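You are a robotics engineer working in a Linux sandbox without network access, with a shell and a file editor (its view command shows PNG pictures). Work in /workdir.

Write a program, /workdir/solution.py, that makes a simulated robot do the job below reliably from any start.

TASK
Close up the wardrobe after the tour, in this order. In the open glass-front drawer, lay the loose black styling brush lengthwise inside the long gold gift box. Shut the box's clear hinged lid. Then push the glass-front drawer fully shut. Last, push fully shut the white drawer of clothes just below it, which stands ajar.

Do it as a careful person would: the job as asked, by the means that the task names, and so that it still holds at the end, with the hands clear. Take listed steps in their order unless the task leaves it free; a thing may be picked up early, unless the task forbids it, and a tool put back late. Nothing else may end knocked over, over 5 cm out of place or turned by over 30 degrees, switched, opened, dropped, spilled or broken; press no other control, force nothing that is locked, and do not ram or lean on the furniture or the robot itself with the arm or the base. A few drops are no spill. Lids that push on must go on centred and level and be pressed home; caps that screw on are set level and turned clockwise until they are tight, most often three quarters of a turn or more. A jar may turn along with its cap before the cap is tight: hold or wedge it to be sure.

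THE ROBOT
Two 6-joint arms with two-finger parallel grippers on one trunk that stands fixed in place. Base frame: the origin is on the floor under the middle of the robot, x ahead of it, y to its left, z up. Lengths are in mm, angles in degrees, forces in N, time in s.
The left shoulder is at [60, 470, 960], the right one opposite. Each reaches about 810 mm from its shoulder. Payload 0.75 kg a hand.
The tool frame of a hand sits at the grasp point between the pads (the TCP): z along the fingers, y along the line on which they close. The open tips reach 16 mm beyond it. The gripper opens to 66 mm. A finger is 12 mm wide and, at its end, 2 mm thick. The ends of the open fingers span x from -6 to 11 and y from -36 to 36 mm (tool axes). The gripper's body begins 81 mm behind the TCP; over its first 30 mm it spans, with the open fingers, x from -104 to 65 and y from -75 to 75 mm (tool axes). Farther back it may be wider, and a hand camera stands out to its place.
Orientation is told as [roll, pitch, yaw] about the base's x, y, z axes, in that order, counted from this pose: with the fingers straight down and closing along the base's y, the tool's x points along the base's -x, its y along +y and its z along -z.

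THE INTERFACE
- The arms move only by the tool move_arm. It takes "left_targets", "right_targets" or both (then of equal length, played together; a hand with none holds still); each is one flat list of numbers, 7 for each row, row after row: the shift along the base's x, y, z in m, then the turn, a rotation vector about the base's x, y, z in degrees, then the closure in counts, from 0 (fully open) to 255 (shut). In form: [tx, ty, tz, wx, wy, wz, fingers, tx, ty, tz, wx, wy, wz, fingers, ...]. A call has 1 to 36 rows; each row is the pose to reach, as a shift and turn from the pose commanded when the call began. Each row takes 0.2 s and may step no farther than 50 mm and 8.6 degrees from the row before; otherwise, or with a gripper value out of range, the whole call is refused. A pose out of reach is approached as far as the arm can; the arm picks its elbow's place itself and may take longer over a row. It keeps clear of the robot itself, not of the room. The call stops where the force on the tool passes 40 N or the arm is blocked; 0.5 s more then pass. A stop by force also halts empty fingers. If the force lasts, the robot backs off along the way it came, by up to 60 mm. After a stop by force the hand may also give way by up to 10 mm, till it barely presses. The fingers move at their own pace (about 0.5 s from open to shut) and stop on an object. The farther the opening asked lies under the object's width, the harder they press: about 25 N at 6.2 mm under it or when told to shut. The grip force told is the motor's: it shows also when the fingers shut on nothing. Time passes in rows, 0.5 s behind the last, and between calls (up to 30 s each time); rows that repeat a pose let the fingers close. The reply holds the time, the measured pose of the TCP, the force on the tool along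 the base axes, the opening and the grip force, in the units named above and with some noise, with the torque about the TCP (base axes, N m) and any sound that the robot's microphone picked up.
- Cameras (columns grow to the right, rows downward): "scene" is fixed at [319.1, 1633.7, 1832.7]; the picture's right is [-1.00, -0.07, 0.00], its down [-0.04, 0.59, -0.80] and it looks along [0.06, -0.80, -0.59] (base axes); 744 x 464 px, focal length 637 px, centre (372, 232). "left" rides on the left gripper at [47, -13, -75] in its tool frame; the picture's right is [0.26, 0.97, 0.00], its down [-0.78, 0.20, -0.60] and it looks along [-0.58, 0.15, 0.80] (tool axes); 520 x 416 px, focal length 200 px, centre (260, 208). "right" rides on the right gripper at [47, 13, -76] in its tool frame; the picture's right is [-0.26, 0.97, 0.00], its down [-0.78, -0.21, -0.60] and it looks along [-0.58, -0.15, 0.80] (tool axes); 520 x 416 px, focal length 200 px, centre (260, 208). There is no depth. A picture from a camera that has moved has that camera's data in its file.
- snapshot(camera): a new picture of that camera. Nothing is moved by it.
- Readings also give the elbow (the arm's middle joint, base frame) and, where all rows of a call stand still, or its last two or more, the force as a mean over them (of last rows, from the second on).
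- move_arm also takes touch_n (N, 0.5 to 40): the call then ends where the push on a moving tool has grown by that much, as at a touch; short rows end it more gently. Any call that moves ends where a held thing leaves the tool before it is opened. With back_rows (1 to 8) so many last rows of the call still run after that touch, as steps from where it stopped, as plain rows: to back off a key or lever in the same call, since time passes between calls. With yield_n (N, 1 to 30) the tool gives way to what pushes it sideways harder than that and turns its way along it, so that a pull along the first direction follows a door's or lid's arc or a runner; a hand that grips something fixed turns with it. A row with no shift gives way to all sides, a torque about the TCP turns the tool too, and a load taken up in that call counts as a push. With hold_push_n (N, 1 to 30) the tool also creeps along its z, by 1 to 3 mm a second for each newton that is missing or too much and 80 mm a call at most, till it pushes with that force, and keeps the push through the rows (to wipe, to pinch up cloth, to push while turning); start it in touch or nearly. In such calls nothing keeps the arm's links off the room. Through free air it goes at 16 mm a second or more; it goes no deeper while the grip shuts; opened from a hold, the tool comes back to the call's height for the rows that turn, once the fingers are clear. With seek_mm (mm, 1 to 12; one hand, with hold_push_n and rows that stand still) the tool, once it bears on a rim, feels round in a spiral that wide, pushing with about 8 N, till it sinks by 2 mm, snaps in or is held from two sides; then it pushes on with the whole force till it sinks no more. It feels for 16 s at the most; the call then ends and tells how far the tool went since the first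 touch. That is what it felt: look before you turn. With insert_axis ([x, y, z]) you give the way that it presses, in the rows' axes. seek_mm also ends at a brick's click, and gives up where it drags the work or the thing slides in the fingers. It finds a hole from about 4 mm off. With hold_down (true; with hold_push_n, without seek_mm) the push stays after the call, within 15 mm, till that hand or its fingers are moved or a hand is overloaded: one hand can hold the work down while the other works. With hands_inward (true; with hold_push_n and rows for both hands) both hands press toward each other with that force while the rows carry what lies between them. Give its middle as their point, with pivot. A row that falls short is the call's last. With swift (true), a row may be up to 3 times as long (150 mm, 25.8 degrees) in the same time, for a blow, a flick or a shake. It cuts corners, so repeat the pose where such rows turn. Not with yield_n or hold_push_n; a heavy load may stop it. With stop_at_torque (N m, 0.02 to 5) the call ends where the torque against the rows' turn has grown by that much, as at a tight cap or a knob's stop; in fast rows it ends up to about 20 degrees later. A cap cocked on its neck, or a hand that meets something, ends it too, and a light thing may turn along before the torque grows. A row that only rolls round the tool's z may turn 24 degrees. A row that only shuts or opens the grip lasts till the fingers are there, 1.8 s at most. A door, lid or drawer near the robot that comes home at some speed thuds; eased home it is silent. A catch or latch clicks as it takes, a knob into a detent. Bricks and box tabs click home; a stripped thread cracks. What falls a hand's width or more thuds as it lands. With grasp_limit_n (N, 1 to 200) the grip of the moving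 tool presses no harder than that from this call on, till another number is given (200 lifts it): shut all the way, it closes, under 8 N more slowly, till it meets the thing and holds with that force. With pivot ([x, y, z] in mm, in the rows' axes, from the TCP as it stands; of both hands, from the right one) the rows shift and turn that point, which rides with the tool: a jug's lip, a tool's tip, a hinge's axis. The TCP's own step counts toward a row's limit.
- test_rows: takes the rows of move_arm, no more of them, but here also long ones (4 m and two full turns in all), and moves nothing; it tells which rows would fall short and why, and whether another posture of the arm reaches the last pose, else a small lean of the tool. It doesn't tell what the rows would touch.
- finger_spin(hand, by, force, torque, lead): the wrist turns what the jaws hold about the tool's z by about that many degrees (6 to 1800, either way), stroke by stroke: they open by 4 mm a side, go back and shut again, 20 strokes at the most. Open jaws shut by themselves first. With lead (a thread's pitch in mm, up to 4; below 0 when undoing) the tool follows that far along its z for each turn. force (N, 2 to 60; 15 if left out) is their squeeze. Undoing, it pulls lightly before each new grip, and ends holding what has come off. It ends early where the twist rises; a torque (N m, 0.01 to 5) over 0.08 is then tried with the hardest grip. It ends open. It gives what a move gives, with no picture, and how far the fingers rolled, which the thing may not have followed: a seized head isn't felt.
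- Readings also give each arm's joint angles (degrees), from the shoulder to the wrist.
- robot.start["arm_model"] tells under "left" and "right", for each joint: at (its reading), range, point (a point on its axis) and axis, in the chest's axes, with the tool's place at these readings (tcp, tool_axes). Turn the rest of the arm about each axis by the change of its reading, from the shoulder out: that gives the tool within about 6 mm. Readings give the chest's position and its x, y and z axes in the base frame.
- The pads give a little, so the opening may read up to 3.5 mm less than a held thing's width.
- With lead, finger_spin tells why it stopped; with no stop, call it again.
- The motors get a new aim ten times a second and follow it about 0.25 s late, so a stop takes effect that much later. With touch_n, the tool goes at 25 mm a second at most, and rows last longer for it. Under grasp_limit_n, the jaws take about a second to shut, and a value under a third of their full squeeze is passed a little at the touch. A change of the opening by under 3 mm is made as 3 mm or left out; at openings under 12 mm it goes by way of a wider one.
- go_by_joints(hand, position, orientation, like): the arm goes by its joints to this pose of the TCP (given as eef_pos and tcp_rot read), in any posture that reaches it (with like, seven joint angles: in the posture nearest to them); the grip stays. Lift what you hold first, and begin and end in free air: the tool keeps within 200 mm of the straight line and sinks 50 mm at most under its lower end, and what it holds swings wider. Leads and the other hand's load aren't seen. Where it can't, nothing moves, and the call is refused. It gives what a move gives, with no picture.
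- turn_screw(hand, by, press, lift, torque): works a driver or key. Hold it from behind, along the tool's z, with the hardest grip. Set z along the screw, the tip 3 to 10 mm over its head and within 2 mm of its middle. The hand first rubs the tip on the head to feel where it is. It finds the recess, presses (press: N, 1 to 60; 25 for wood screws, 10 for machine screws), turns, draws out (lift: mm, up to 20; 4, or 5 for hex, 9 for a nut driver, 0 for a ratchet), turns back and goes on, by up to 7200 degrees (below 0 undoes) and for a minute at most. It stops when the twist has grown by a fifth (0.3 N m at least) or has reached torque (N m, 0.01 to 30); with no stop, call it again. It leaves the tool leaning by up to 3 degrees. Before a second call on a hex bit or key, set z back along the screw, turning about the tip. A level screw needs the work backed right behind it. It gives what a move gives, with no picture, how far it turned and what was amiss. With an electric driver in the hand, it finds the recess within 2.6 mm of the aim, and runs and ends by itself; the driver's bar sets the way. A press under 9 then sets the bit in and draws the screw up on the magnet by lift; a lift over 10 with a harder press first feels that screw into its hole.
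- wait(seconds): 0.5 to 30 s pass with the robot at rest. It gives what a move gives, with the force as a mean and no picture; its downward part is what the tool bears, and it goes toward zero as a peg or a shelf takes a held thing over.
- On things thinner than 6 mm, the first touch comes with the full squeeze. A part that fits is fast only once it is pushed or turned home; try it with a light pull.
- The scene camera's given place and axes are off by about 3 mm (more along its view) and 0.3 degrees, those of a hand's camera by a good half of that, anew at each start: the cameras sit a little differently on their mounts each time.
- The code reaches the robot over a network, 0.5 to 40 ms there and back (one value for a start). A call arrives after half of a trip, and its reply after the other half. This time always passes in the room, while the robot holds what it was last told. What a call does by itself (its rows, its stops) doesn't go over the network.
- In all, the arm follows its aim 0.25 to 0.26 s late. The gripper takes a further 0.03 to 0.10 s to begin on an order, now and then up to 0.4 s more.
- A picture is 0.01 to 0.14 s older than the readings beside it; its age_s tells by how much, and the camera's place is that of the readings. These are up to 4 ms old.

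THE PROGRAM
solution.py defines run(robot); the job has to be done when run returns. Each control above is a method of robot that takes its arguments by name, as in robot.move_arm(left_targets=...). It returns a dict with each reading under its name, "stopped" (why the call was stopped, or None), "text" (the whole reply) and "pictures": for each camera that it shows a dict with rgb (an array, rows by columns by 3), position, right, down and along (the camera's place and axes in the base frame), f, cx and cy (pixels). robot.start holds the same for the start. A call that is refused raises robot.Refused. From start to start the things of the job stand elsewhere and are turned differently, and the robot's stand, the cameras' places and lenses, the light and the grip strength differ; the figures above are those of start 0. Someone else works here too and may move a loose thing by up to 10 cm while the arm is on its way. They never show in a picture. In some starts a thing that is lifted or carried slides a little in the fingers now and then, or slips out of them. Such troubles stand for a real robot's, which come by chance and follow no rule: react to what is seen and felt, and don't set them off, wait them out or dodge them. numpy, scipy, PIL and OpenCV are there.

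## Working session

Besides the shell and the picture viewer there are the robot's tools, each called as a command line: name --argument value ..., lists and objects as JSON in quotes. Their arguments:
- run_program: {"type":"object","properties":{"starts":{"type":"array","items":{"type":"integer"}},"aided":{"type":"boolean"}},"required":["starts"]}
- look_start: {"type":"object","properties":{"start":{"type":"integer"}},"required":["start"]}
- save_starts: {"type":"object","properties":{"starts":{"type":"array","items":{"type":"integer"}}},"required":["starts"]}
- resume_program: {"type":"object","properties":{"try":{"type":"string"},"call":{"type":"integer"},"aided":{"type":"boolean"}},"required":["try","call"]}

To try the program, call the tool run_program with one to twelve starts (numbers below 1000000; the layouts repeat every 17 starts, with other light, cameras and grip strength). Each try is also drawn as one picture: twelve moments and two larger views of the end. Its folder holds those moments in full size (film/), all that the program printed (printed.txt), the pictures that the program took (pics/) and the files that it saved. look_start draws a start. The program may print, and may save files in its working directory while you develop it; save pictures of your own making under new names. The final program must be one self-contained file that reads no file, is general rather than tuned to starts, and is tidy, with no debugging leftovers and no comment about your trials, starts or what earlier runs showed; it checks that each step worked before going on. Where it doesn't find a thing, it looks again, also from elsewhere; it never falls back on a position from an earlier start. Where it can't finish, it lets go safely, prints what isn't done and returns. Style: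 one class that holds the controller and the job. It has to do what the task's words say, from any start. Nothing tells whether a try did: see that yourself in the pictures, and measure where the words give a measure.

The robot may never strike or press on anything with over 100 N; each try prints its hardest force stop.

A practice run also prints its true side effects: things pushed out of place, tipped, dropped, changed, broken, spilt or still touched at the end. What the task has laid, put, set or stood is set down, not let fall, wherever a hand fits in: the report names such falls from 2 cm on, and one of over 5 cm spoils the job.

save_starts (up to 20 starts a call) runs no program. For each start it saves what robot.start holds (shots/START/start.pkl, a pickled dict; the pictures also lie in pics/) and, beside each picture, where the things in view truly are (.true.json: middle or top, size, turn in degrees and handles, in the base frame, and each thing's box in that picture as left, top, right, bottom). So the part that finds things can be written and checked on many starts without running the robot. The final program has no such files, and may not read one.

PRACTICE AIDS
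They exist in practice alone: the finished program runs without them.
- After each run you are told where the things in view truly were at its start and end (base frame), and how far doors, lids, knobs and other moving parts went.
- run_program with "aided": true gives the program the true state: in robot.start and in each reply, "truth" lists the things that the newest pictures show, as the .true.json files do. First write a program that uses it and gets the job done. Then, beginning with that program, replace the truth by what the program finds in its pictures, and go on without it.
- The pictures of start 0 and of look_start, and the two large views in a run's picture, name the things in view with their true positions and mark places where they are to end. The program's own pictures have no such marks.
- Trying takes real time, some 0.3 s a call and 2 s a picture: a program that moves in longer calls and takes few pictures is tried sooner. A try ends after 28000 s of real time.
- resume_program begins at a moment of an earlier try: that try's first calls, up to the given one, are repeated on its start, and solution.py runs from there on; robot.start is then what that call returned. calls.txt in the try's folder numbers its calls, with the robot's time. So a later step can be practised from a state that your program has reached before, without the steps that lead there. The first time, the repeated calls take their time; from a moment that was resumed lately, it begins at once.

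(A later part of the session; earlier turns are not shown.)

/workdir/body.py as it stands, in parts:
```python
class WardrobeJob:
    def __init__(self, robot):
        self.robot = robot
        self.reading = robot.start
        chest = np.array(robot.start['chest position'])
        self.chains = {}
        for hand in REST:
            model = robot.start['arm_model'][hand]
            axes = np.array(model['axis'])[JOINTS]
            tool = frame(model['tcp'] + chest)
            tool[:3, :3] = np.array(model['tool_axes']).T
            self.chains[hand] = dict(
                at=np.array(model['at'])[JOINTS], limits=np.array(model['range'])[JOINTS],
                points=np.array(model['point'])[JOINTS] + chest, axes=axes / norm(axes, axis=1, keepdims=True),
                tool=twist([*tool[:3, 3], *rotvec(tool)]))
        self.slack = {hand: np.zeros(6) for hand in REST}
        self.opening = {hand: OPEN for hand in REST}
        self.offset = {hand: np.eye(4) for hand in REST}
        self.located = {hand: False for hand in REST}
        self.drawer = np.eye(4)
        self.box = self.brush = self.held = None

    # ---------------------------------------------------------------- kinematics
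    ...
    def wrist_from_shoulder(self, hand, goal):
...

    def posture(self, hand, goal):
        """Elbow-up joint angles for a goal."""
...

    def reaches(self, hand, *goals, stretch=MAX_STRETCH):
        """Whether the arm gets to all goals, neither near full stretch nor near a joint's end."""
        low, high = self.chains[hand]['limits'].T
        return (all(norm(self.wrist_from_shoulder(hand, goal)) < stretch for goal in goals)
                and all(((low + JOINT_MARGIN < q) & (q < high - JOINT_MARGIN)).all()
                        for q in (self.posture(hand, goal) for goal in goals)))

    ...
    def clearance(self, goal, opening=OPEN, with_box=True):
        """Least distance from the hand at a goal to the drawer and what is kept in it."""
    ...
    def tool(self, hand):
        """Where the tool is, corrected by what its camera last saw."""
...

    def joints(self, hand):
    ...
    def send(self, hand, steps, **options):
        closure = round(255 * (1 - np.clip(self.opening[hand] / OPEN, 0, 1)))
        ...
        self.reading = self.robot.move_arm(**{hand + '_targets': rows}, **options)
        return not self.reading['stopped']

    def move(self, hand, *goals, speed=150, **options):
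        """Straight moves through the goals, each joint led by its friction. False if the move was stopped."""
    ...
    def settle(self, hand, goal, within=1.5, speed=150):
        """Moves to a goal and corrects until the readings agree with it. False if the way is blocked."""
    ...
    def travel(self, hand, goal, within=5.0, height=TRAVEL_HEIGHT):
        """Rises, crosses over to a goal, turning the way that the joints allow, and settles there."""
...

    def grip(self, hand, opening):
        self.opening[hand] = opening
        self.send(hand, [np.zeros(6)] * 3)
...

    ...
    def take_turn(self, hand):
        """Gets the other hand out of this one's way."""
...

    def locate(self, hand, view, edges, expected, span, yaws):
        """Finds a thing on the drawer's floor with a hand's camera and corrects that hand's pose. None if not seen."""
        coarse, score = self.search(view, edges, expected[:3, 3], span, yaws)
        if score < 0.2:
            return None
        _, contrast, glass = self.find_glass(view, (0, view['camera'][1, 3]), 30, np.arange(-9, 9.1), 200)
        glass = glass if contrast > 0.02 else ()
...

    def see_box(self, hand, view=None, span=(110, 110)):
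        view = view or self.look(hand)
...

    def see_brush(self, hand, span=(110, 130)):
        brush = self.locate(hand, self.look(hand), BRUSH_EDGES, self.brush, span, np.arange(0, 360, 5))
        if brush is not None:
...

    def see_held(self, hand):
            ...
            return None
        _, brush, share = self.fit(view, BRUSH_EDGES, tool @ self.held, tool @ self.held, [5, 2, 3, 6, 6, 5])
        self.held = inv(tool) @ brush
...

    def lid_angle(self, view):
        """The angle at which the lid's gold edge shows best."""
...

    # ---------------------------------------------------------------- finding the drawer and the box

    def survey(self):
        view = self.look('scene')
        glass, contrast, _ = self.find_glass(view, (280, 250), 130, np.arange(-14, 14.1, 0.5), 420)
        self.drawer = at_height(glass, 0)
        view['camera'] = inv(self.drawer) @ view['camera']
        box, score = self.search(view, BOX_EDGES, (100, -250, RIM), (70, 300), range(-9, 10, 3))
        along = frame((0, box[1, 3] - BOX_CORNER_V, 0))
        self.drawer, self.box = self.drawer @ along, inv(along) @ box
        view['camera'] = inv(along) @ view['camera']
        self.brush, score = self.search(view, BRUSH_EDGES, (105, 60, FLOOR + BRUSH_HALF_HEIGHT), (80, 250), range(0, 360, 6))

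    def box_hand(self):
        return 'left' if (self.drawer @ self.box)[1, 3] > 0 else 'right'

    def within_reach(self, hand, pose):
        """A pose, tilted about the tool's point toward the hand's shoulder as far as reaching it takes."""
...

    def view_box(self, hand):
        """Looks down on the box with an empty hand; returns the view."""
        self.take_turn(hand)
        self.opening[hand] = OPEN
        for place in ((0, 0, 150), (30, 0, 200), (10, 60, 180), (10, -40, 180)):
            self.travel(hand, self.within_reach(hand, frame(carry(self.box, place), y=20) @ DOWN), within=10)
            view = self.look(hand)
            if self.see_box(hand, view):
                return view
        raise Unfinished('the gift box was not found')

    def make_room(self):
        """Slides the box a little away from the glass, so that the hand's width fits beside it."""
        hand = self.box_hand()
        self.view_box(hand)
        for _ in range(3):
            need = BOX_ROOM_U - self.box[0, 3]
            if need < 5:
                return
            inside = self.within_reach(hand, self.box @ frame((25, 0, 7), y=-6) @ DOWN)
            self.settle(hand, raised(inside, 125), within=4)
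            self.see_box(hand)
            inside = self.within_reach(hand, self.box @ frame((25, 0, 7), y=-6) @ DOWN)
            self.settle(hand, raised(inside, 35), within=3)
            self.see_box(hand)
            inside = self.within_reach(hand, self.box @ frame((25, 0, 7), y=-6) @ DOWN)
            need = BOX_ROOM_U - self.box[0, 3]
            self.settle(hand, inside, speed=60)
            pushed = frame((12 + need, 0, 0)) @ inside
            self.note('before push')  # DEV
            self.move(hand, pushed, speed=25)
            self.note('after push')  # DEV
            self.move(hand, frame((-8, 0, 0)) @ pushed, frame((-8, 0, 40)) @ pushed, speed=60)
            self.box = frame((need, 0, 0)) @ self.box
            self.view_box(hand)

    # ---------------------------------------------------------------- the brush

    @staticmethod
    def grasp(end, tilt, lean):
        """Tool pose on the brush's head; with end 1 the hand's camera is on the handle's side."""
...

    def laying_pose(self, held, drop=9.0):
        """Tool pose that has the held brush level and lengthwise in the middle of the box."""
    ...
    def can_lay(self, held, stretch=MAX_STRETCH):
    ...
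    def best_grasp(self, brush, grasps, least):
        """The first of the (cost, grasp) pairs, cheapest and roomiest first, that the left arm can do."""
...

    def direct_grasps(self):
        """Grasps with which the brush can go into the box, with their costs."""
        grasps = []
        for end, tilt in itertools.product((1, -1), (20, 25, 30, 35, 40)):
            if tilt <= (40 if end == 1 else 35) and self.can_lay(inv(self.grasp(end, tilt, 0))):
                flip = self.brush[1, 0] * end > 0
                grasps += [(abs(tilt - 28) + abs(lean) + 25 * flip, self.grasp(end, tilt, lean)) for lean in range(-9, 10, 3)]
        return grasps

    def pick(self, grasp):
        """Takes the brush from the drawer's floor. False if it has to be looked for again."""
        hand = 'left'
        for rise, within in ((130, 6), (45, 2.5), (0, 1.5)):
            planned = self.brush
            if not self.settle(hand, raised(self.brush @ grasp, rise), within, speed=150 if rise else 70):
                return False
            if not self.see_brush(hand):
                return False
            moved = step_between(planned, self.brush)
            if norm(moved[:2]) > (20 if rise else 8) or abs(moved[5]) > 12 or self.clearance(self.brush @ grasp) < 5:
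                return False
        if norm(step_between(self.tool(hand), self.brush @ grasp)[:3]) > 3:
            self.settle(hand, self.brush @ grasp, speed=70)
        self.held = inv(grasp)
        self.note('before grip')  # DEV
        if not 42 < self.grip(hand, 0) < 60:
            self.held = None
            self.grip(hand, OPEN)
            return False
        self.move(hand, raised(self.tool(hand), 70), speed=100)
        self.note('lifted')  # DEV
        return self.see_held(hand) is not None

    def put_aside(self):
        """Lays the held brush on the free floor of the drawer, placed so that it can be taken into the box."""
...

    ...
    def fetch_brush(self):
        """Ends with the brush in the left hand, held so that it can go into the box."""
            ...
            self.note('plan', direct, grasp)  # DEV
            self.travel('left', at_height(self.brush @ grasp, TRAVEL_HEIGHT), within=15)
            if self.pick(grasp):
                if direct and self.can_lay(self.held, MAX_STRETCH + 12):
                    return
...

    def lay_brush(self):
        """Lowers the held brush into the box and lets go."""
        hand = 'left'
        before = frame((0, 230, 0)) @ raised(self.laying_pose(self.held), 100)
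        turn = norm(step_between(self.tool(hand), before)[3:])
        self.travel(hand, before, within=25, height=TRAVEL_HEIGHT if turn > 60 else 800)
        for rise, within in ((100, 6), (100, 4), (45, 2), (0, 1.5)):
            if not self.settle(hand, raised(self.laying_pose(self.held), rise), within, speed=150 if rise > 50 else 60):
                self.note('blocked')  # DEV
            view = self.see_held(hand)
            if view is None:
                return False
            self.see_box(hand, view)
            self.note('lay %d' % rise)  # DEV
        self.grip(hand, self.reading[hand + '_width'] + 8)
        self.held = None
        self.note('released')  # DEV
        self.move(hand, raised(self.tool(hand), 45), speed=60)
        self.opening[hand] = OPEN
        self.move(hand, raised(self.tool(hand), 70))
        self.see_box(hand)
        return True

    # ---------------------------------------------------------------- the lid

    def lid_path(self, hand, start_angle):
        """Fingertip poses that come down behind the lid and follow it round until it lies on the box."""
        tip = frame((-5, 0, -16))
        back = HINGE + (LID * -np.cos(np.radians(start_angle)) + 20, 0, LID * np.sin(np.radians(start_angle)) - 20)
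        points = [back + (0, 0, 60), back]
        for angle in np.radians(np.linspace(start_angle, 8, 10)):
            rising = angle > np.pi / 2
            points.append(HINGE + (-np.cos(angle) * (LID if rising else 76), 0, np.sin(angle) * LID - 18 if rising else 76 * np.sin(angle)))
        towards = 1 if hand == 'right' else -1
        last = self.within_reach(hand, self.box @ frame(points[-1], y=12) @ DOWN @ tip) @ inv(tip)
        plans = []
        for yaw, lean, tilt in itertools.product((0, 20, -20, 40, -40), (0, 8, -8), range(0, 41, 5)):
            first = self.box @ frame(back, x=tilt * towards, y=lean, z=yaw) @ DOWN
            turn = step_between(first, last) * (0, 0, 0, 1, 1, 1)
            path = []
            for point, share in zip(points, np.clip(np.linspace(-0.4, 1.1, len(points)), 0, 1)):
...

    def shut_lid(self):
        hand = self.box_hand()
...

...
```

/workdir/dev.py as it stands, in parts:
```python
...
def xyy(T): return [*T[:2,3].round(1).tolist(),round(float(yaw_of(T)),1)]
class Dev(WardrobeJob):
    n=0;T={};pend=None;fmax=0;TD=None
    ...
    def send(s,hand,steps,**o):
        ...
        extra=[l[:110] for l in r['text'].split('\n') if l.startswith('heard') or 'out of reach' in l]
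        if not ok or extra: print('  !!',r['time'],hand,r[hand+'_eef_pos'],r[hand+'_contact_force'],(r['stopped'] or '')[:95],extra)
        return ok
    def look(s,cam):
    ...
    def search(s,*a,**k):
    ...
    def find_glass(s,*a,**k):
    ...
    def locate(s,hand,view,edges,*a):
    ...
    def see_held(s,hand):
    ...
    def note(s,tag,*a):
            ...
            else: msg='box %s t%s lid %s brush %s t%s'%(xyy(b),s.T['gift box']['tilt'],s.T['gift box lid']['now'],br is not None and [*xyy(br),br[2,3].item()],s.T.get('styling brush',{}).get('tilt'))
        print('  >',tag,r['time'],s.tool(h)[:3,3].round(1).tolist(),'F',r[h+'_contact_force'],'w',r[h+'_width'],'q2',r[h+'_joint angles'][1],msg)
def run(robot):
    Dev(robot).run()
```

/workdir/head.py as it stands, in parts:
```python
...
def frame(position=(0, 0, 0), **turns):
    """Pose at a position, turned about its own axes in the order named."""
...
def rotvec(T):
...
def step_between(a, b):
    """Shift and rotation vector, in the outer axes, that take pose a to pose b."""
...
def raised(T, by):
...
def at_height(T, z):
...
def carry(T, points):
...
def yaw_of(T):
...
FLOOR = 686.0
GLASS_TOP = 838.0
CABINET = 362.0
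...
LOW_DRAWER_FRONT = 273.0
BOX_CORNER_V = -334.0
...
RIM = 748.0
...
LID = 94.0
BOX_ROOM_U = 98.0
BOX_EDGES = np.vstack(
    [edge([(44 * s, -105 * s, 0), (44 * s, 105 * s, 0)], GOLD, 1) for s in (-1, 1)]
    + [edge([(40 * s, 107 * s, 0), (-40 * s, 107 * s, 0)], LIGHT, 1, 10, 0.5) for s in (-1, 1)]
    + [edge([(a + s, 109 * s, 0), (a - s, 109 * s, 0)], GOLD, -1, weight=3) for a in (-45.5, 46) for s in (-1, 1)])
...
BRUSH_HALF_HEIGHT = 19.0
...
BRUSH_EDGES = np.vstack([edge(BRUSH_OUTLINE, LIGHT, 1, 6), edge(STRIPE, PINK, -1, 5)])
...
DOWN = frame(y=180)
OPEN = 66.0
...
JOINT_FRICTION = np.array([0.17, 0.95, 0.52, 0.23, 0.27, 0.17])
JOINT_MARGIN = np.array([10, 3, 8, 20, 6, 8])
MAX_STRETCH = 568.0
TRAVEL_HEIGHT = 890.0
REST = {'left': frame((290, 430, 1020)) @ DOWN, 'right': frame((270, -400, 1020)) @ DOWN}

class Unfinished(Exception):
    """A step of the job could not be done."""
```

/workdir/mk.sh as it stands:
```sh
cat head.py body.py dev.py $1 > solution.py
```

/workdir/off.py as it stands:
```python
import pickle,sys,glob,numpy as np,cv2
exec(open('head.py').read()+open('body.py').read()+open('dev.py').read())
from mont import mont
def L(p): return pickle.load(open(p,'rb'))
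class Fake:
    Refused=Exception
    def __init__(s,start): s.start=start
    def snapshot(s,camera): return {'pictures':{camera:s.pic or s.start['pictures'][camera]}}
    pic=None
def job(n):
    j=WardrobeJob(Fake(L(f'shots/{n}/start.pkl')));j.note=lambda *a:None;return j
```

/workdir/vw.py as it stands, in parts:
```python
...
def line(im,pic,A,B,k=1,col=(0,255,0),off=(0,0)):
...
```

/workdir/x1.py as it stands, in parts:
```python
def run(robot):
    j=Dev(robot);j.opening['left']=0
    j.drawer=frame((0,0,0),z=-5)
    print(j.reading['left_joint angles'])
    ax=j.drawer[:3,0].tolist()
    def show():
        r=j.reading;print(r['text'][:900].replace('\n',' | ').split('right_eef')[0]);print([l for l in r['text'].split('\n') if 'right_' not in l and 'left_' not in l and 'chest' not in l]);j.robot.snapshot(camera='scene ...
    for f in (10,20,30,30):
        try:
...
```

View /workdir/v.png

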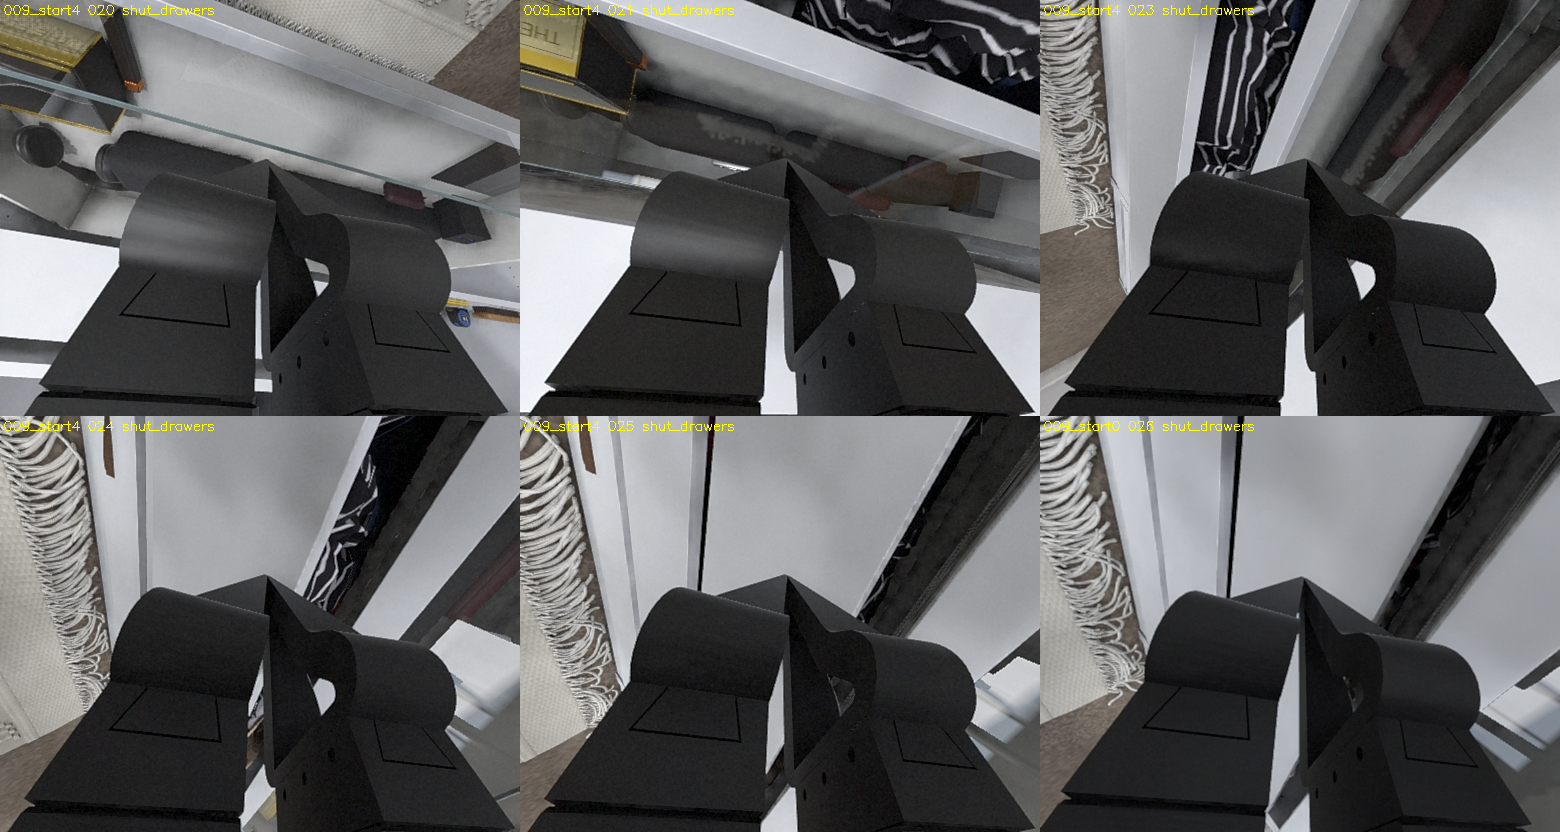

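```bash
cd /workdir && ls runs/009_start5/film runs/009_start5/pics | head -40; python - <<'EOF'
from off import *
for n in (10,11,12,13):
    r=L('runs/009_start5/p%03d.pkl'%n)['reading'];print({k[5:]:v for k,v in r.items() if k.startswith('left_')})
d=L('runs/009_start5/p012.pkl')
for k,t in d['T'].items():
    print(k,carry(inv(d['TD']),t['centre']).round(),t.get('size'))
EOF
python pv.py 1.4 2 raw 009_start5 11 12
```

```text
runs/009_start5/film:
00_0s.png
01_21s.png
02_38s.png
03_68s.png
04_94s.png
05_112s.png
06_135s.png
07_152s.png
08_171s.png
09_187s.png
10_192s.png
11_196s.png

runs/009_start5/pics:
000_left.json
000_left.png
000_right.json
000_right.png
000_scene.json
000_scene.png
001_scene.json
001_scene.png
004_right.json
004_right.png
008_right.json
008_right.png
011_right.json
011_right.png
018_scene.json
018_scene.png
020_scene.json
020_scene.png
023_right.json
023_right.png
025_right.json
025_right.png
029_right.json
029_right.png
032_scene.json
{'eef_pos': [381.0, 225.1, 849.6], 'tcp_rot': [-15.7, 14.3, 92.6], 'contact_force': [1.6, -1.5, 6.7], 'torque': [0.31, 0.28, -0.05], 'width': 65.9, 'gripper_force': 0.1, 'joint angles': [37.1, 10.9, 0.0, 122.9, 1.4, 25.1, 130.4], 'elbow': [152.0, 401.0, 1243.1]}
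{'eef_pos': [373.9, 224.2, 759.7], 'tcp_rot': [-15.8, 13.3, 91.7], 'contact_force': [1.3, -0.7, 6.8], 'torque': [0.3, 0.3, -0.07], 'width': 65.9, 'gripper_force': 0.1, 'joint angles': [38.2, 24.8, 0.0, 125.6, -1.3, 9.0, 132.9], 'elbow': [200.8, 359.0, 1207.0]}
{'eef_pos': [372.4, 229.9, 712.0], 'tcp_rot': [-15.1, 12.3, 89.0], 'contact_force': [-9.5, 5.3, 6.9], 'torque': [-0.2, -0.38, 0.09], 'width': 65.9, 'gripper_force': 0.0, 'joint angles': [37.2, 33.2, 0.0, 124.5, 14.0, 3.0, 113.9], 'elbow': [231.0, 339.9, 1178.0]}
{'eef_pos': [364.0, 248.9, 765.8], 'tcp_rot': [-12.6, 8.0, 88.1], 'contact_force': [4.8, -3.1, -12.9], 'torque': [-0.22, -0.33, -0.08], 'width': 51.5, 'gripper_force': 25.5, 'joint angles': [36.4, 22.2, 0.0, 126.4, -2.3, 16.4, 127.5], 'elbow': [196.0, 370.0, 1215.1]}
styling brush [125.  14. 705.] [198.0, 58.0, 38.0]
gift box [  95. -333.  717.] [218.0, 94.0, 62.0]
gift box lid [ 172. -336.  786.] None
glass-front drawer [282.   0. 709.] None
mascara tube [  65. -206.  694.] [17.0, 85.0, 17.0]
battery case [ 240. -135.  728.] [240.0, 100.0, 85.0]
microphone case [285. 210. 781.] [170.0, 90.0, 40.0]
headphones [ 325. -345.  722.] [165.0, 183.0, 73.0]
memory card case [160. 280. 708.] [85.0, 19.0, 44.0]
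filter wallet [ 66. 372. 689.] [150.0, 100.0, 6.0]
power bank [164. 417. 728.] [62.0, 44.0, 85.0]
ring light case [355. 215. 723.] [420.0, 330.0, 75.0]
plug charger [ 455. -250.  698.] [62.0, 36.0, 24.0]
camera [ 405. -101.  730.] [128.0, 78.0, 88.0]
```

View /workdir/v.png

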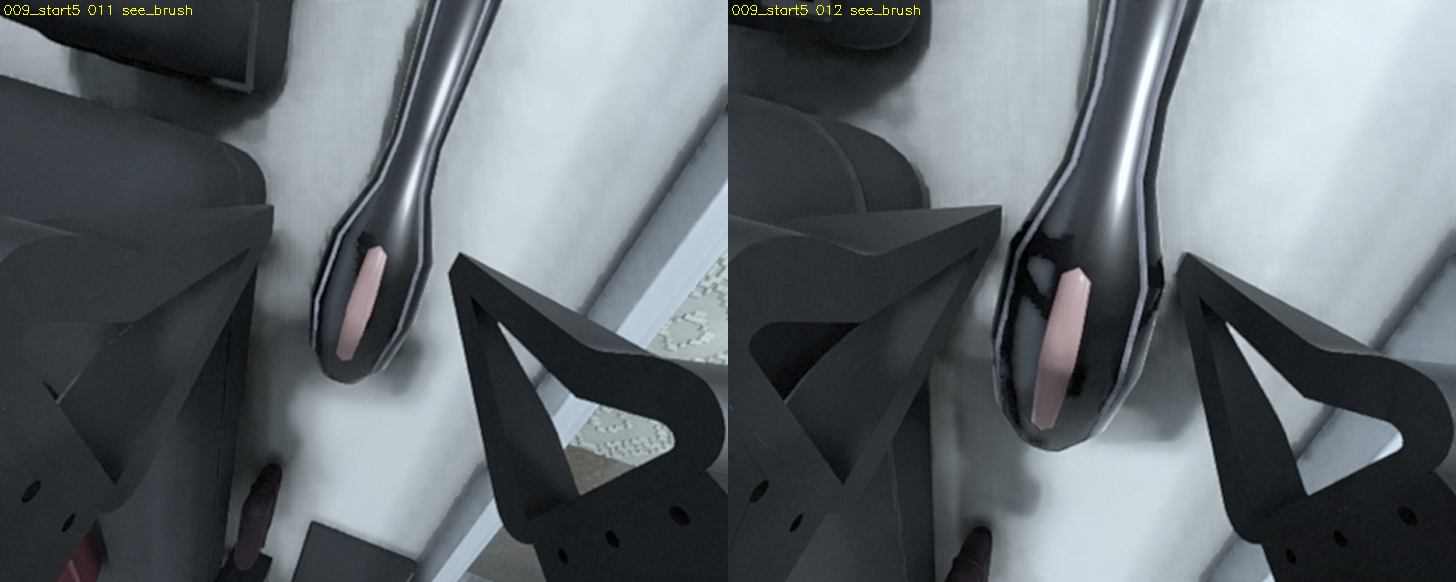

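```bash
cd /workdir && cp body.py body_v1.py && cp head.py head_v1.py && python - <<'EOF'
s=open('body.py').read()
h=open('head.py').read()
h=h.replace("MAX_STRETCH = 568.0\n","MAX_STRETCH = 568.0\nMIN_WRIST_BEND = 16.0\n")
open('head.py','w').write(h)

s=s.replace('''    def reaches(self, hand, *goals, stretch=MAX_STRETCH):
        """Whether the arm gets to all goals, neither near full stretch nor near a joint's end."""
        low, high = self.chains[hand]['limits'].T
        return (all(norm(self.wrist_from_shoulder(hand, goal)) < stretch for goal in goals)
                and all(((low + JOINT_MARGIN < q) & (q < high - JOINT_MARGIN)).all()
''','''    def reaches(self, hand, *goals, stretch=MAX_STRETCH, bend=1):
        """Whether the arm gets to all goals, off full stretch and its joints' ends, the wrist bent down (1) or up (-1)."""
        low, high = self.chains[hand]['limits'].T
        return (all(norm(self.wrist_from_shoulder(hand, goal)) < stretch for goal in goals)
                and all(((low + JOINT_MARGIN < q) & (q < high - JOINT_MARGIN)).all() and q[4] * bend > MIN_WRIST_BEND
''')
s=s.replace('''    def grip(self, hand, opening):''','''    def swing(self, hand, goal):
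        """Goes to a goal by the joints, which lets the wrist bend over to its other side."""
        pose = self.drawer @ goal @ inv(DOWN)
        angles = np.degrees([np.arctan2(pose[2, 1], pose[2, 2]), -np.arcsin(pose[2, 0]), np.arctan2(pose[1, 0], pose[0, 0])])
        before, after = self.joints(hand), self.posture(hand, goal)
        self.reading = self.robot.go_by_joints(hand=hand, position=pose[:3, 3].tolist(), orientation=angles.tolist(),
                                               like=np.insert(after, 2, 0).tolist())
        self.slack[hand] = np.clip(after - self.joints(hand), -JOINT_FRICTION, JOINT_FRICTION)

    def grip(self, hand, opening):''').replace("before, after = self.joints(hand), self.posture(hand, goal)","after = self.posture(hand, goal)")
s=s.replace("        if score < 0.2:\n            return None\n","        if score < 0.1:\n            return None\n")
i=s.index("    def see_box(");k=s.index("    def see_brush(")
s=s[:i]+'''    def see_box(self, hand, view=None, near=False):
        """Looks for the box in all the room that it has, or only near where it was."""
        view = view or self.look(hand)
        centre, span = (self.box[:3, 3], (25, 30)) if near else ((100, self.box[1, 3], RIM), (55, 110))
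        box = self.locate(hand, view, BOX_EDGES, self.box, centre, span, yaw_of(self.box) + np.arange(-1, 1.1, 0.125) * (12 if near else 24))
        if box is not None:
            self.box = box
        return box is not None

'''+s[k:]
s=s.replace("def locate(self, hand, view, edges, expected, span, yaws):","def locate(self, hand, view, edges, expected, centre, span, yaws):")
s=s.replace("self.search(view, edges, expected[:3, 3], span, yaws)","self.search(view, edges, centre, span, yaws)")
s=s.replace("BRUSH_EDGES, self.brush, span, np.arange(0, 360, 5))","BRUSH_EDGES, self.brush, self.brush[:3, 3], span, np.arange(0, 360, 5))")
s=s.replace("[5, 2, 3, 6, 6, 5])","[5, 2, 3, 3, 1, 3])")
i=s.index("    def lid_angle(");k=s.index("    # ---------------------------------------------------------------- finding the drawer")
s=s[:i]+s[k:]
i=s.index("    def survey(");k=s.index("    def box_hand(")
s=s[:i]+'''    def survey(self):
        view = self.look('scene')
        glass, contrast, _ = self.find_glass(view, (280, 250), 130, np.arange(-14, 14.1, 0.5), 420)
        self.drawer = at_height(glass, 0)
        view['camera'] = inv(self.drawer) @ view['camera']
        self.box, score = self.search(view, BOX_EDGES, (100, -250, RIM), (70, 300), range(-9, 10, 3))
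        self.brush, score = self.search(view, BRUSH_EDGES, (105, self.box[1, 3] + 400, FLOOR + BRUSH_HALF_HEIGHT), (80, 250), range(0, 360, 6))
        self.anchor()

    def anchor(self):
        """Slides the drawer's frame along the glass, so that the box stands in the drawer's corner."""
        along = frame((0, self.box[1, 3] - BOX_CORNER_V, 0))
        self.drawer, self.box, self.brush = self.drawer @ along, inv(along) @ self.box, inv(along) @ self.brush

'''+s[k:]
i=s.index("    def view_box(");k=s.index("    # ---------------------------------------------------------------- the brush")
s=s[:i]+'''    def view_box(self, hand):
        """Looks down on the box with an empty hand, from other places too if need be."""
        self.take_turn(hand)
        self.opening[hand] = OPEN
        for place in ((0, 0, 150), (30, 0, 200), (10, 60, 180), (10, -40, 180)):
            self.travel(hand, self.within_reach(hand, frame(carry(self.box, place), y=20) @ DOWN), within=10)
            if self.see_box(hand):
                return True
        return False

    def approach(self, hand, aim, see, rises):
        """Comes down on an aim by stages, looking at each. False if the thing is lost from view or has moved."""
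        for rise in rises:
            goal = aim()
            arrived = self.settle(hand, raised(goal, rise), within=1.5 + rise / 35, speed=70 + rise / 2)
            if not see() or not arrived:
                return False
            moved = step_between(goal, aim())
            if norm(moved[:2]) > 8 + rise / 3 or abs(moved[5]) > 12:
                return False
        return norm(step_between(self.tool(hand), raised(aim(), rise))[:3]) < 2.5 or self.settle(hand, raised(aim(), rise), speed=60)

    def make_room(self):
        """Slides the box a little away from the glass, so that the hand's width fits beside it."""
        hand = self.box_hand()

        def inside():
            return self.within_reach(hand, self.box @ frame((25, 0, 7), y=-6) @ DOWN)

        for _ in range(6):
            if not self.view_box(hand):
                raise Unfinished('the gift box was not found')
            if not self.anchored:
                self.anchor()
                self.anchored = True
            if self.box[0, 3] > BOX_ROOM_U - 4:
                return
            if self.approach(hand, inside, lambda: self.see_box(hand), (125, 35)) and self.box[0, 3] < BOX_ROOM_U - 2:
                need = BOX_ROOM_U - self.box[0, 3]
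                self.settle(hand, inside(), speed=60)
                pushed = frame((12 + 1.1 * need, 0, 0)) @ inside()
                self.move(hand, pushed, speed=25)
                self.note('after push')  # DEV
                self.move(hand, frame((-8, 0, 0)) @ pushed, frame((-8, 0, 40)) @ pushed, speed=60)
                self.box = frame((need, 0, 0)) @ self.box
        raise Unfinished('the gift box could not be slid clear of the glass')

'''+s[k:]
s=s.replace("self.box = self.brush = self.held = None\n","self.anchored = False\n        self.box = self.brush = self.held = None\n")
i=s.index("    def direct_grasps(");k=s.index("    def put_aside(")
s=s[:i]+'''    def direct_grasps(self):
        """Grasps with which the brush can go into the box, with their costs."""
        grasps = []
        for stretch in (MAX_STRETCH, MAX_STRETCH + 12):
            for end, tilt in itertools.product((1, -1), (20, 25, 30, 35, 40)):
                if tilt <= (40 if end == 1 else 35) and self.can_lay(inv(self.grasp(end, tilt, 0)), stretch):
                    flip = self.brush[1, 0] * end > 0
                    grasps += [(abs(tilt - 28) + abs(lean) + 25 * flip, self.grasp(end, tilt, lean)) for lean in range(-9, 10, 3)]
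            if grasps:
                return grasps
        raise Unfinished('the gift box is out of reach')

    def pick(self, grasp):
        """Takes the brush up. False if it has to be looked for again."""
        hand = 'left'
        self.travel(hand, at_height(self.brush @ grasp, TRAVEL_HEIGHT), within=15)
        if not self.approach(hand, lambda: self.brush @ grasp,
                             lambda: self.see_brush(hand) and self.clearance(self.brush @ grasp) > 4, (130, 45, 0)):
            return False
        self.held = inv(grasp)
        self.note('before grip')  # DEV
        if 42 < self.grip(hand, 0) < 60:
            self.see_held(hand)  # DEV
            self.move(hand, raised(self.tool(hand), 70), speed=100)
            self.note('lifted')  # DEV
            if self.see_held(hand) is not None:
                return True
        self.held = None
        self.grip(hand, OPEN)
        return False

'''+s[k:]
s=s.replace('''            self.travel('left', at_height(self.brush @ grasp, TRAVEL_HEIGHT), within=15)
            if self.pick(grasp):
                if direct and self.can_lay(self.held, MAX_STRETCH + 12):''','''            if self.pick(grasp):
                if direct and self.can_lay(self.held, MAX_STRETCH + 22):''')
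i=s.index("    def lay_brush(");k=s.index("    # ---------------------------------------------------------------- the lid")
s=s[:i]+'''    def lay_brush(self):
        """Lowers the held brush into the box and lets go. False if that can't be done as things stand."""
        hand = 'left'

        def aim():
            return self.laying_pose(self.held)

        def see():
            view = self.see_held(hand)
            return view is not None and self.see_box(hand, view, near=True) and self.box[0, 3] > BOX_ROOM_U - 16

        before = frame((0, 230, 0)) @ raised(aim(), 100)
        turn = norm(step_between(self.tool(hand), before)[3:])
        self.travel(hand, before, within=25, height=TRAVEL_HEIGHT if turn > 60 else 800)
        if self.see_held(hand) is None:
            return False
        self.move(hand, raised(aim(), 85))
        if not self.approach(hand, aim, see, (52, 30, 0)):
            self.note('lay failed')  # DEV
            self.move(hand, at_height(self.tool(hand), 840), speed=80)
            return False
        self.note('lay')  # DEV
        self.grip(hand, self.reading[hand + '_width'] + 8)
        self.held = None
        self.note('released')  # DEV
        self.move(hand, raised(self.tool(hand), 45), speed=60)
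        self.see_box(hand, near=True)
        self.opening[hand] = OPEN
        self.move(hand, raised(self.tool(hand), 70))
        self.see_box(hand)
        self.note('laid')  # DEV
        return True

    def stow_brush(self):
        for _ in range(5):
            self.make_room()
            self.fetch_brush()
            if self.lay_brush():
                return
            if self.held is not None:
                self.put_aside()
        raise Unfinished('the brush could not be laid in the box')

'''+s[k:]
s=s.replace("(LID if rising else 76), 0, np.sin(angle) * LID - 18 if rising else 76 * np.sin(angle))","(LID if rising else 80), 0, np.sin(angle) * LID - 18 if rising else 80 * np.sin(angle))")
i=s.index("    def shut_lid(")
s=s[:i]+'''    def press_lid(self, hand):
        """Presses harder and harder on the lid until its catch clicks."""
        for force in (8, 15, 22, 29):
            self.send(hand, [np.zeros(6)] * 7, hold_push_n=force)
            self.note('pressed %d' % force)  # DEV
            if self.clicked:
                return

    def shut_lid(self):
        hand = self.box_hand()
        self.clicked = False
        for _ in range(3):
            self.view_box(hand)
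            path = self.lid_path(hand, 130)
            self.opening[hand] = 0
            self.move(hand, at_height(path[0], TRAVEL_HEIGHT))
            if self.settle(hand, path[1], within=4, speed=100) and self.move(hand, *path[2:], speed=70):
                self.note('arc')  # DEV
                self.press_lid(hand)
            self.move(hand, raised(self.tool(hand), 60), speed=80)
            if self.clicked:
                self.view_box(hand)  # DEV
                return
        raise Unfinished('the lid did not click shut')

    # ---------------------------------------------------------------- the drawers

    def shoulder(self):
        return carry(inv(self.drawer), self.chains['left']['points'][1])

    @staticmethod
    def fingertip_at(u, v, z, lean, roll=0):
        """The shut fingers' tip at a point, leaning from the vertical toward the wardrobe."""
        return frame((u, v, z), y=-lean) @ DOWN @ frame(z=roll) @ frame((0, 0, -16))

    def tip(self):
        return carry(self.tool('left'), (0, 0, 16))

    def push_to(self, pose_at, u, speed):
        """Pushes on to u, starting anew after each stop by force as long as that gains way."""
        for _ in range(25):
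            before = self.tip()[0]
            done = self.move('left', pose_at(u), speed=speed)
            self.note('push')  # DEV
            if done or self.tip()[0] - before < 1.5:
                return done
        return False

    def push_home(self, pose_at):
        """Pushes a drawer until it yields no more, and draws back. Tells whether it stands flush with the cabinet."""
        self.push_to(pose_at, CABINET - 35, speed=60)
        stalled = not self.push_to(pose_at, CABINET + 60, speed=30)
        depth = self.tip()[0]
        self.look('left')  # DEV
        self.move('left', frame((-30, 0, 0)) @ self.tool('left'), speed=60)
        return stalled and depth > CABINET - 30

    def shut_glass_drawer(self):
        hand = 'left'
        self.take_turn(hand)
        self.opening[hand] = 0
        shoulder = self.shoulder()
        halfway = shoulder[0] + 385

        def upright(u):
            return self.fingertip_at(u, shoulder[1] - 260, GLASS_TOP - 24, 10)

        def level(u):
            return self.fingertip_at(u, shoulder[1], GLASS_TOP - 35, 65, 90)

        self.travel(hand, raised(upright(-22), 50))
        self.look(hand)
        self.settle(hand, upright(-22), within=4, speed=80)
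        self.push_to(upright, 15, speed=40)
        self.push_to(upright, halfway, speed=70)
        self.move(hand, upright(halfway - 35), raised(upright(halfway - 35), 60))
        self.look(hand)
        self.move(hand, raised(upright(halfway - 50), 110))
        self.swing(hand, raised(level(halfway - 50), 120))
        self.settle(hand, level(halfway - 40), within=5)
        self.look(hand)
        self.push_to(level, halfway + 10, speed=40)
        if not self.push_home(level):
            raise Unfinished('the glass-front drawer sticks')

    def shut_low_drawer(self):
        hand, v = 'left', self.shoulder()[1]
        for z in range(600, 626, 5):
            if self.reaches(hand, self.fingertip_at(CABINET + 10, v, z, 52, 90), bend=-1):
                break

        def low(u):
            return self.fingertip_at(u, v, z, 52, 90)

        before = low(LOW_DRAWER_FRONT - 35)
        self.move(hand, at_height(before, 780))
        self.settle(hand, before, within=4)
        self.look(hand)
        self.push_to(low, LOW_DRAWER_FRONT + 10, speed=40)
        if not self.push_home(low):
            raise Unfinished('the white drawer sticks')
        self.move(hand, before, at_height(before, 850))

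    # ---------------------------------------------------------------- the job

    def run(self):
        self.survey()
        self.stow_brush()
        self.shut_lid()
        self.shut_glass_drawer()
        self.shut_low_drawer()


def run(robot):
    WardrobeJob(robot).run()
'''
s=s.replace('''        return not self.reading['stopped']
''','''        self.clicked |= any(line.startswith('heard') and 'click' in line for line in self.reading['text'].splitlines())
        return not self.reading['stopped']
''').replace("self.anchored = False\n","self.anchored = self.clicked = False\n")
open('body.py','w').write(s)
d=open('dev.py').read()
d=d.replace("(r['stopped'] or '')[:95],extra)","(r['stopped'] or '').replace('the force on the tool','')[11:62],extra)")
d=d.replace("'q2',r[h+'_joint angles'][1],msg","'q',[round(r[h+'_joint angles'][i]) for i in (1,4,5)],msg")
d=d.replace("    Dev(robot).run()","""    j=Dev(robot)
    try: j.run()
    except Exception: print(traceback.format_exc()[-600:])
    open('log.txt','w').write('\\n'.join(LOG))
    print('\\n'.join(l[:150] for l in LOG if l.startswith(('PLAN','Trace')) or 'Error' in l or 'Unfinished' in l)[-500:])""").replace("except Exception: print(traceback.format_exc()[-600:])","except Exception: log(traceback.format_exc()[-600:])")
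head,tail=d.split("def run(robot):")
head=head.replace("print(","log(").replace("class Dev(","LOG=[]\ndef log(*a): LOG.append(' '.join(str(x) for x in a))\nclass Dev(")
open('dev.py','w').write(head+"def run(robot):"+tail)
EOF
cat t1.py; sh mk.sh
```

```text
from off import *
import time
for n in range(17):
    j=job(n);j.survey();t0=time.time();j.box[0,3]=max(98,j.box[0,3])
    dg=j.direct_grasps();g=j.best_grasp(j.brush,dg,12);d=g is not None
    if not d:
        others = [(abs(lean) + abs(tilt - 15) / 3 + 15 * (j.brush[1, 0] * end > 0), j.grasp(end, tilt, lean)) for end in (1, -1) for tilt in range(-15, 31, 5) for lean in range(-30, 31, 5)]
        g=j.best_grasp(j.brush,others,8)
    lay=j.laying_pose(inv(g));h=j.box_hand()
    print(n,xyy(j.brush),'ndirect',len(dg)//7,d,'end',np.sign(g[0,0]),'tilt %.0f lean %.0f room %.0f'%(np.degrees(np.arcsin(g[0,2]))*np.sign(g[0,0]),np.degrees(np.arcsin(g[2,1])),j.clearance(j.brush@g)),j.posture('left',j.brush@g).round(),j.posture('left',lay).round(),(lay[:3,3]-j.box[:3,3]).round(),end=' ')
    try: p=j.lid_path(h,130);print(h,rotvec(p[0]@DOWN).round(),rotvec(p[-1]@DOWN).round(),round(min(j.clearance(x,0,False) for x in p)),'%.1fs'%(time.time()-t0))
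    except Unfinished as e: print(e)
```

```bash
cd /workdir && cat > t1.py <<'EOF'
from off import *
import time
np.set_printoptions(suppress=True,linewidth=200)
for n in range(17):
    j=job(n);j.survey();t0=time.time();j.box[0,3]=max(98,j.box[0,3])
    dg=j.direct_grasps();g=j.best_grasp(j.brush,dg,12);d=g is not None
    if not d:
        others = [(abs(lean) + abs(tilt - 15) / 3 + 15 * (j.brush[1, 0] * end > 0), j.grasp(end, tilt, lean)) for end in (1, -1) for tilt in range(-15, 31, 5) for lean in range(-30, 31, 5)]
        g=j.best_grasp(j.brush,others,8)
    if g is None: print(n,'NO GRASP');continue
    lay=j.laying_pose(inv(g));h=j.box_hand()
    print(n,xyy(j.brush),'nd',len(dg)//7,d,'e%d'%np.sign(g[0,0]),'t%.0f l%.0f room %.0f'%(np.degrees(np.arcsin(g[0,2]))*np.sign(g[0,0]),np.degrees(np.arcsin(g[2,1])),j.clearance(j.brush@g)),j.posture('left',j.brush@g).round().astype(int)[3:],end=' ')
    try: p=j.lid_path(h,130);print(h,rotvec(p[0]@DOWN).round(),round(min(j.clearance(x,0,False) for x in p)),end=' ')
    except Unfinished as e: print(e)
    s=j.shoulder();hw=s[0]+385
    P=lambda *a:j.posture('left',j.fingertip_at(*a)).round().astype(int)[[1,3,4]]
    print(P(-22,s[1]-260,814,10),P(hw,s[1]-260,814,10),P(hw-50,s[1],923,65,90),P(hw-40,s[1],803,65,90),P(365,s[1],803,65,90),[z for z in range(600,626,5) if j.reaches('left',j.fingertip_at(372,s[1],z,52,90),bend=-1)][:1],P(238,s[1],850,52,90),P(238,s[1],610,52,90),P(372,s[1],610,52,90))
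EOF
python t1.py
```

```text
0 [91.0, 52.0, -102.0] nd 9 True e1 t25 l-0 room 18 [25 53 34] left [-10.  -8.   1.] 28 [ 12 -13  39] [27 -8 47] [-16   0 -32] [ 30   0 -75] [ 44   0 -29] [] [ 18   0 -16] [ 63   0 -46] [ 72   0 -20]
1 [77.0, 62.0, -108.0] nd 6 True e1 t30 l-0 room 16 [64 34 27] right [10. -8. -1.] 28 [  5 -15  38] [27 -8 47] [-16   0 -32] [ 30   0 -75] [ 35   0 -43] [600] [  7   0 -25] [ 64   0 -64] [ 65   0 -39]
2 [79.0, 56.0, 126.0] nd 1 False e-1 t-5 l5 room 20 [  6  40 163] right [10. -8. -1.] 28 [  6 -15  38] [27 -8 47] [-16   0 -32] [ 30   0 -75] [ 36   0 -41] [605] [  9   0 -24] [ 64   0 -61] [ 65   0 -36]
3 [119.0, 116.0, 108.0] nd 3 False e-1 t25 l-0 room 14 [89 20 40] right [ 0. -8.  0.] 29 [  5 -15  38] [27 -8 47] [-16   0 -32] [ 30   0 -75] [ 36   0 -41] [600] [  8   0 -24] [ 64   0 -62] [ 65   0 -37]
4 [97.0, 58.0, -72.0] nd 9 True e-1 t25 l-0 room 18 [-25  49 -28] right [20. -8. -1.] 28 [  9 -14  38] [27 -8 47] [-16   0 -32] [ 30   0 -75] [ 40   0 -34] [620] [ 14   0 -20] [ 63   0 -52] [ 68   0 -27]
5 [127.0, -20.0, -90.0] nd 7 False e1 t5 l-10 room 15 [ -8  17 137] right [ 5. -8. -0.] 29 [  6 -15  38] [27 -8 47] [-16   0 -32] [ 30   0 -75] [ 36   0 -40] [605] [  9   0 -23] [ 64   0 -61] [ 65   0 -35]
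6 [101.0, 86.0, 66.0] nd 3 False e-1 t15 l-0 room 23 [33 28 64] right [ 0. -8.  0.] 29 [  6 -15  38] [27 -8 47] [-16   0 -32] [ 30   0 -75] [ 36   0 -40] [605] [  9   0 -23] [ 64   0 -60] [ 66   0 -35]
7 [73.0, 76.0, 114.0] nd 7 True e1 t25 l-0 room 17 [-10  54 -12] right [15. -8. -1.] 28 [  4 -15  38] [27 -8 47] [-16   0 -32] [ 30   0 -75] [ 34   0 -45] [600] [  5   0 -26] [ 65   0 -68] [ 64   0 -42]
8 [77.0, 48.0, -96.0] nd 7 True e1 t30 l9 room 19 [60 36 45] right [ 0. -8.  0.] 29 [  5 -15  38] [27 -8 47] [-16   0 -32] [ 30   0 -75] [ 36   0 -41] [600] [  8   0 -24] [ 64   0 -62] [ 65   0 -37]
9 [83.0, 40.0, 102.0] nd 9 True e1 t25 l-0 room 15 [-15  52 -18] right [25. -8. -2.] 28 [  4 -15  38] [27 -8 47] [-16   0 -32] [ 30   0 -75] [ 33   0 -46] [600] [  5   0 -27] [ 66   0 -69] [ 64   0 -42]
10 [107.0, 40.0, -114.0] nd 7 True e-1 t30 l-6 room 18 [-31  53 -42] right [ 5. -8. -0.] 29 [  5 -15  38] [27 -8 47] [-16   0 -32] [ 30   0 -75] [ 35   0 -43] [600] [  7   0 -25] [ 64   0 -64] [ 65   0 -38]
11 [123.0, 88.0, 84.0] nd 2 False e-1 t-0 l-10 room 19 [-19  18 144] right [10. -8. -1.] 28 [  5 -15  38] [27 -8 47] [-16   0 -32] [ 30   0 -75] [ 35   0 -43] [600] [  7   0 -25] [ 65   0 -65] [ 65   0 -39]
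12 [109.0, 78.0, 102.0] nd 3 True e1 t30 l9 room 13 [-24  62 -10] right [ 0. -8.  0.] 29 [  5 -15  38] [27 -8 47] [-16   0 -32] [ 30   0 -75] [ 36   0 -41] [600] [  8   0 -24] [ 64   0 -62] [ 65   0 -37]
13 [91.0, 92.0, 126.0] nd 8 False e-1 t-5 l0 room 22 [ -9  26 134] left [-10.  -8.   1.] 28 [  7 -14  38] [27 -8 47] [-16   0 -32] [ 30   0 -75] [ 38   0 -37] [610] [ 12   0 -22] [ 63   0 -57] [ 67   0 -32]
14 [117.0, 2.0, -102.0] nd 3 False e1 t-5 l-10 room 18 [-22  27 147] right [ 0. -8.  0.] 29 [  5 -15  38] [27 -8 47] [-16   0 -32] [ 30   0 -75] [ 35   0 -44] [600] [  7   0 -26] [ 65   0 -65] [ 64   0 -40]
15 [81.0, 62.0, -90.0] nd 9 True e1 t25 l9 room 14 [55 32 49] right [30. -8. -2.] 28 [  5 -15  38] [27 -8 47] [-16   0 -32] [ 30   0 -75] [ 36   0 -42] [600] [  8   0 -24] [ 64   0 -63] [ 65   0 -37]
16 [99.0, 64.0, -114.0] nd 7 True e1 t25 l-9 room 13 [61 31 20] right [30. -8. -2.] 28 [  6 -15  38] [27 -8 47] [-16   0 -32] [ 30   0 -75] [ 37   0 -39] [605] [ 10   0 -23] [ 64   0 -59] [ 66   0 -34]
```

```bash
cd /workdir && python - <<'EOF'
s=open('body.py').read()
s=s.replace('''        for z in range(600, 626, 5):
            if self.reaches(hand, self.fingertip_at(CABINET + 10, v, z, 52, 90), bend=-1):
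                break

        def low(u):
            return self.fingertip_at(u, v, z, 52, 90)
''','''        for z, lean in zip(np.linspace(602, 618, 7), np.linspace(54, 48, 7)):
            if self.reaches(hand, self.fingertip_at(CABINET, v, z, lean, 90), bend=-1):
                break

        def low(u):
            return self.fingertip_at(u, v, z, lean, 90)
''')
open('body.py','w').write(s)
EOF
sh mk.sh
```

```text
(no output)
```

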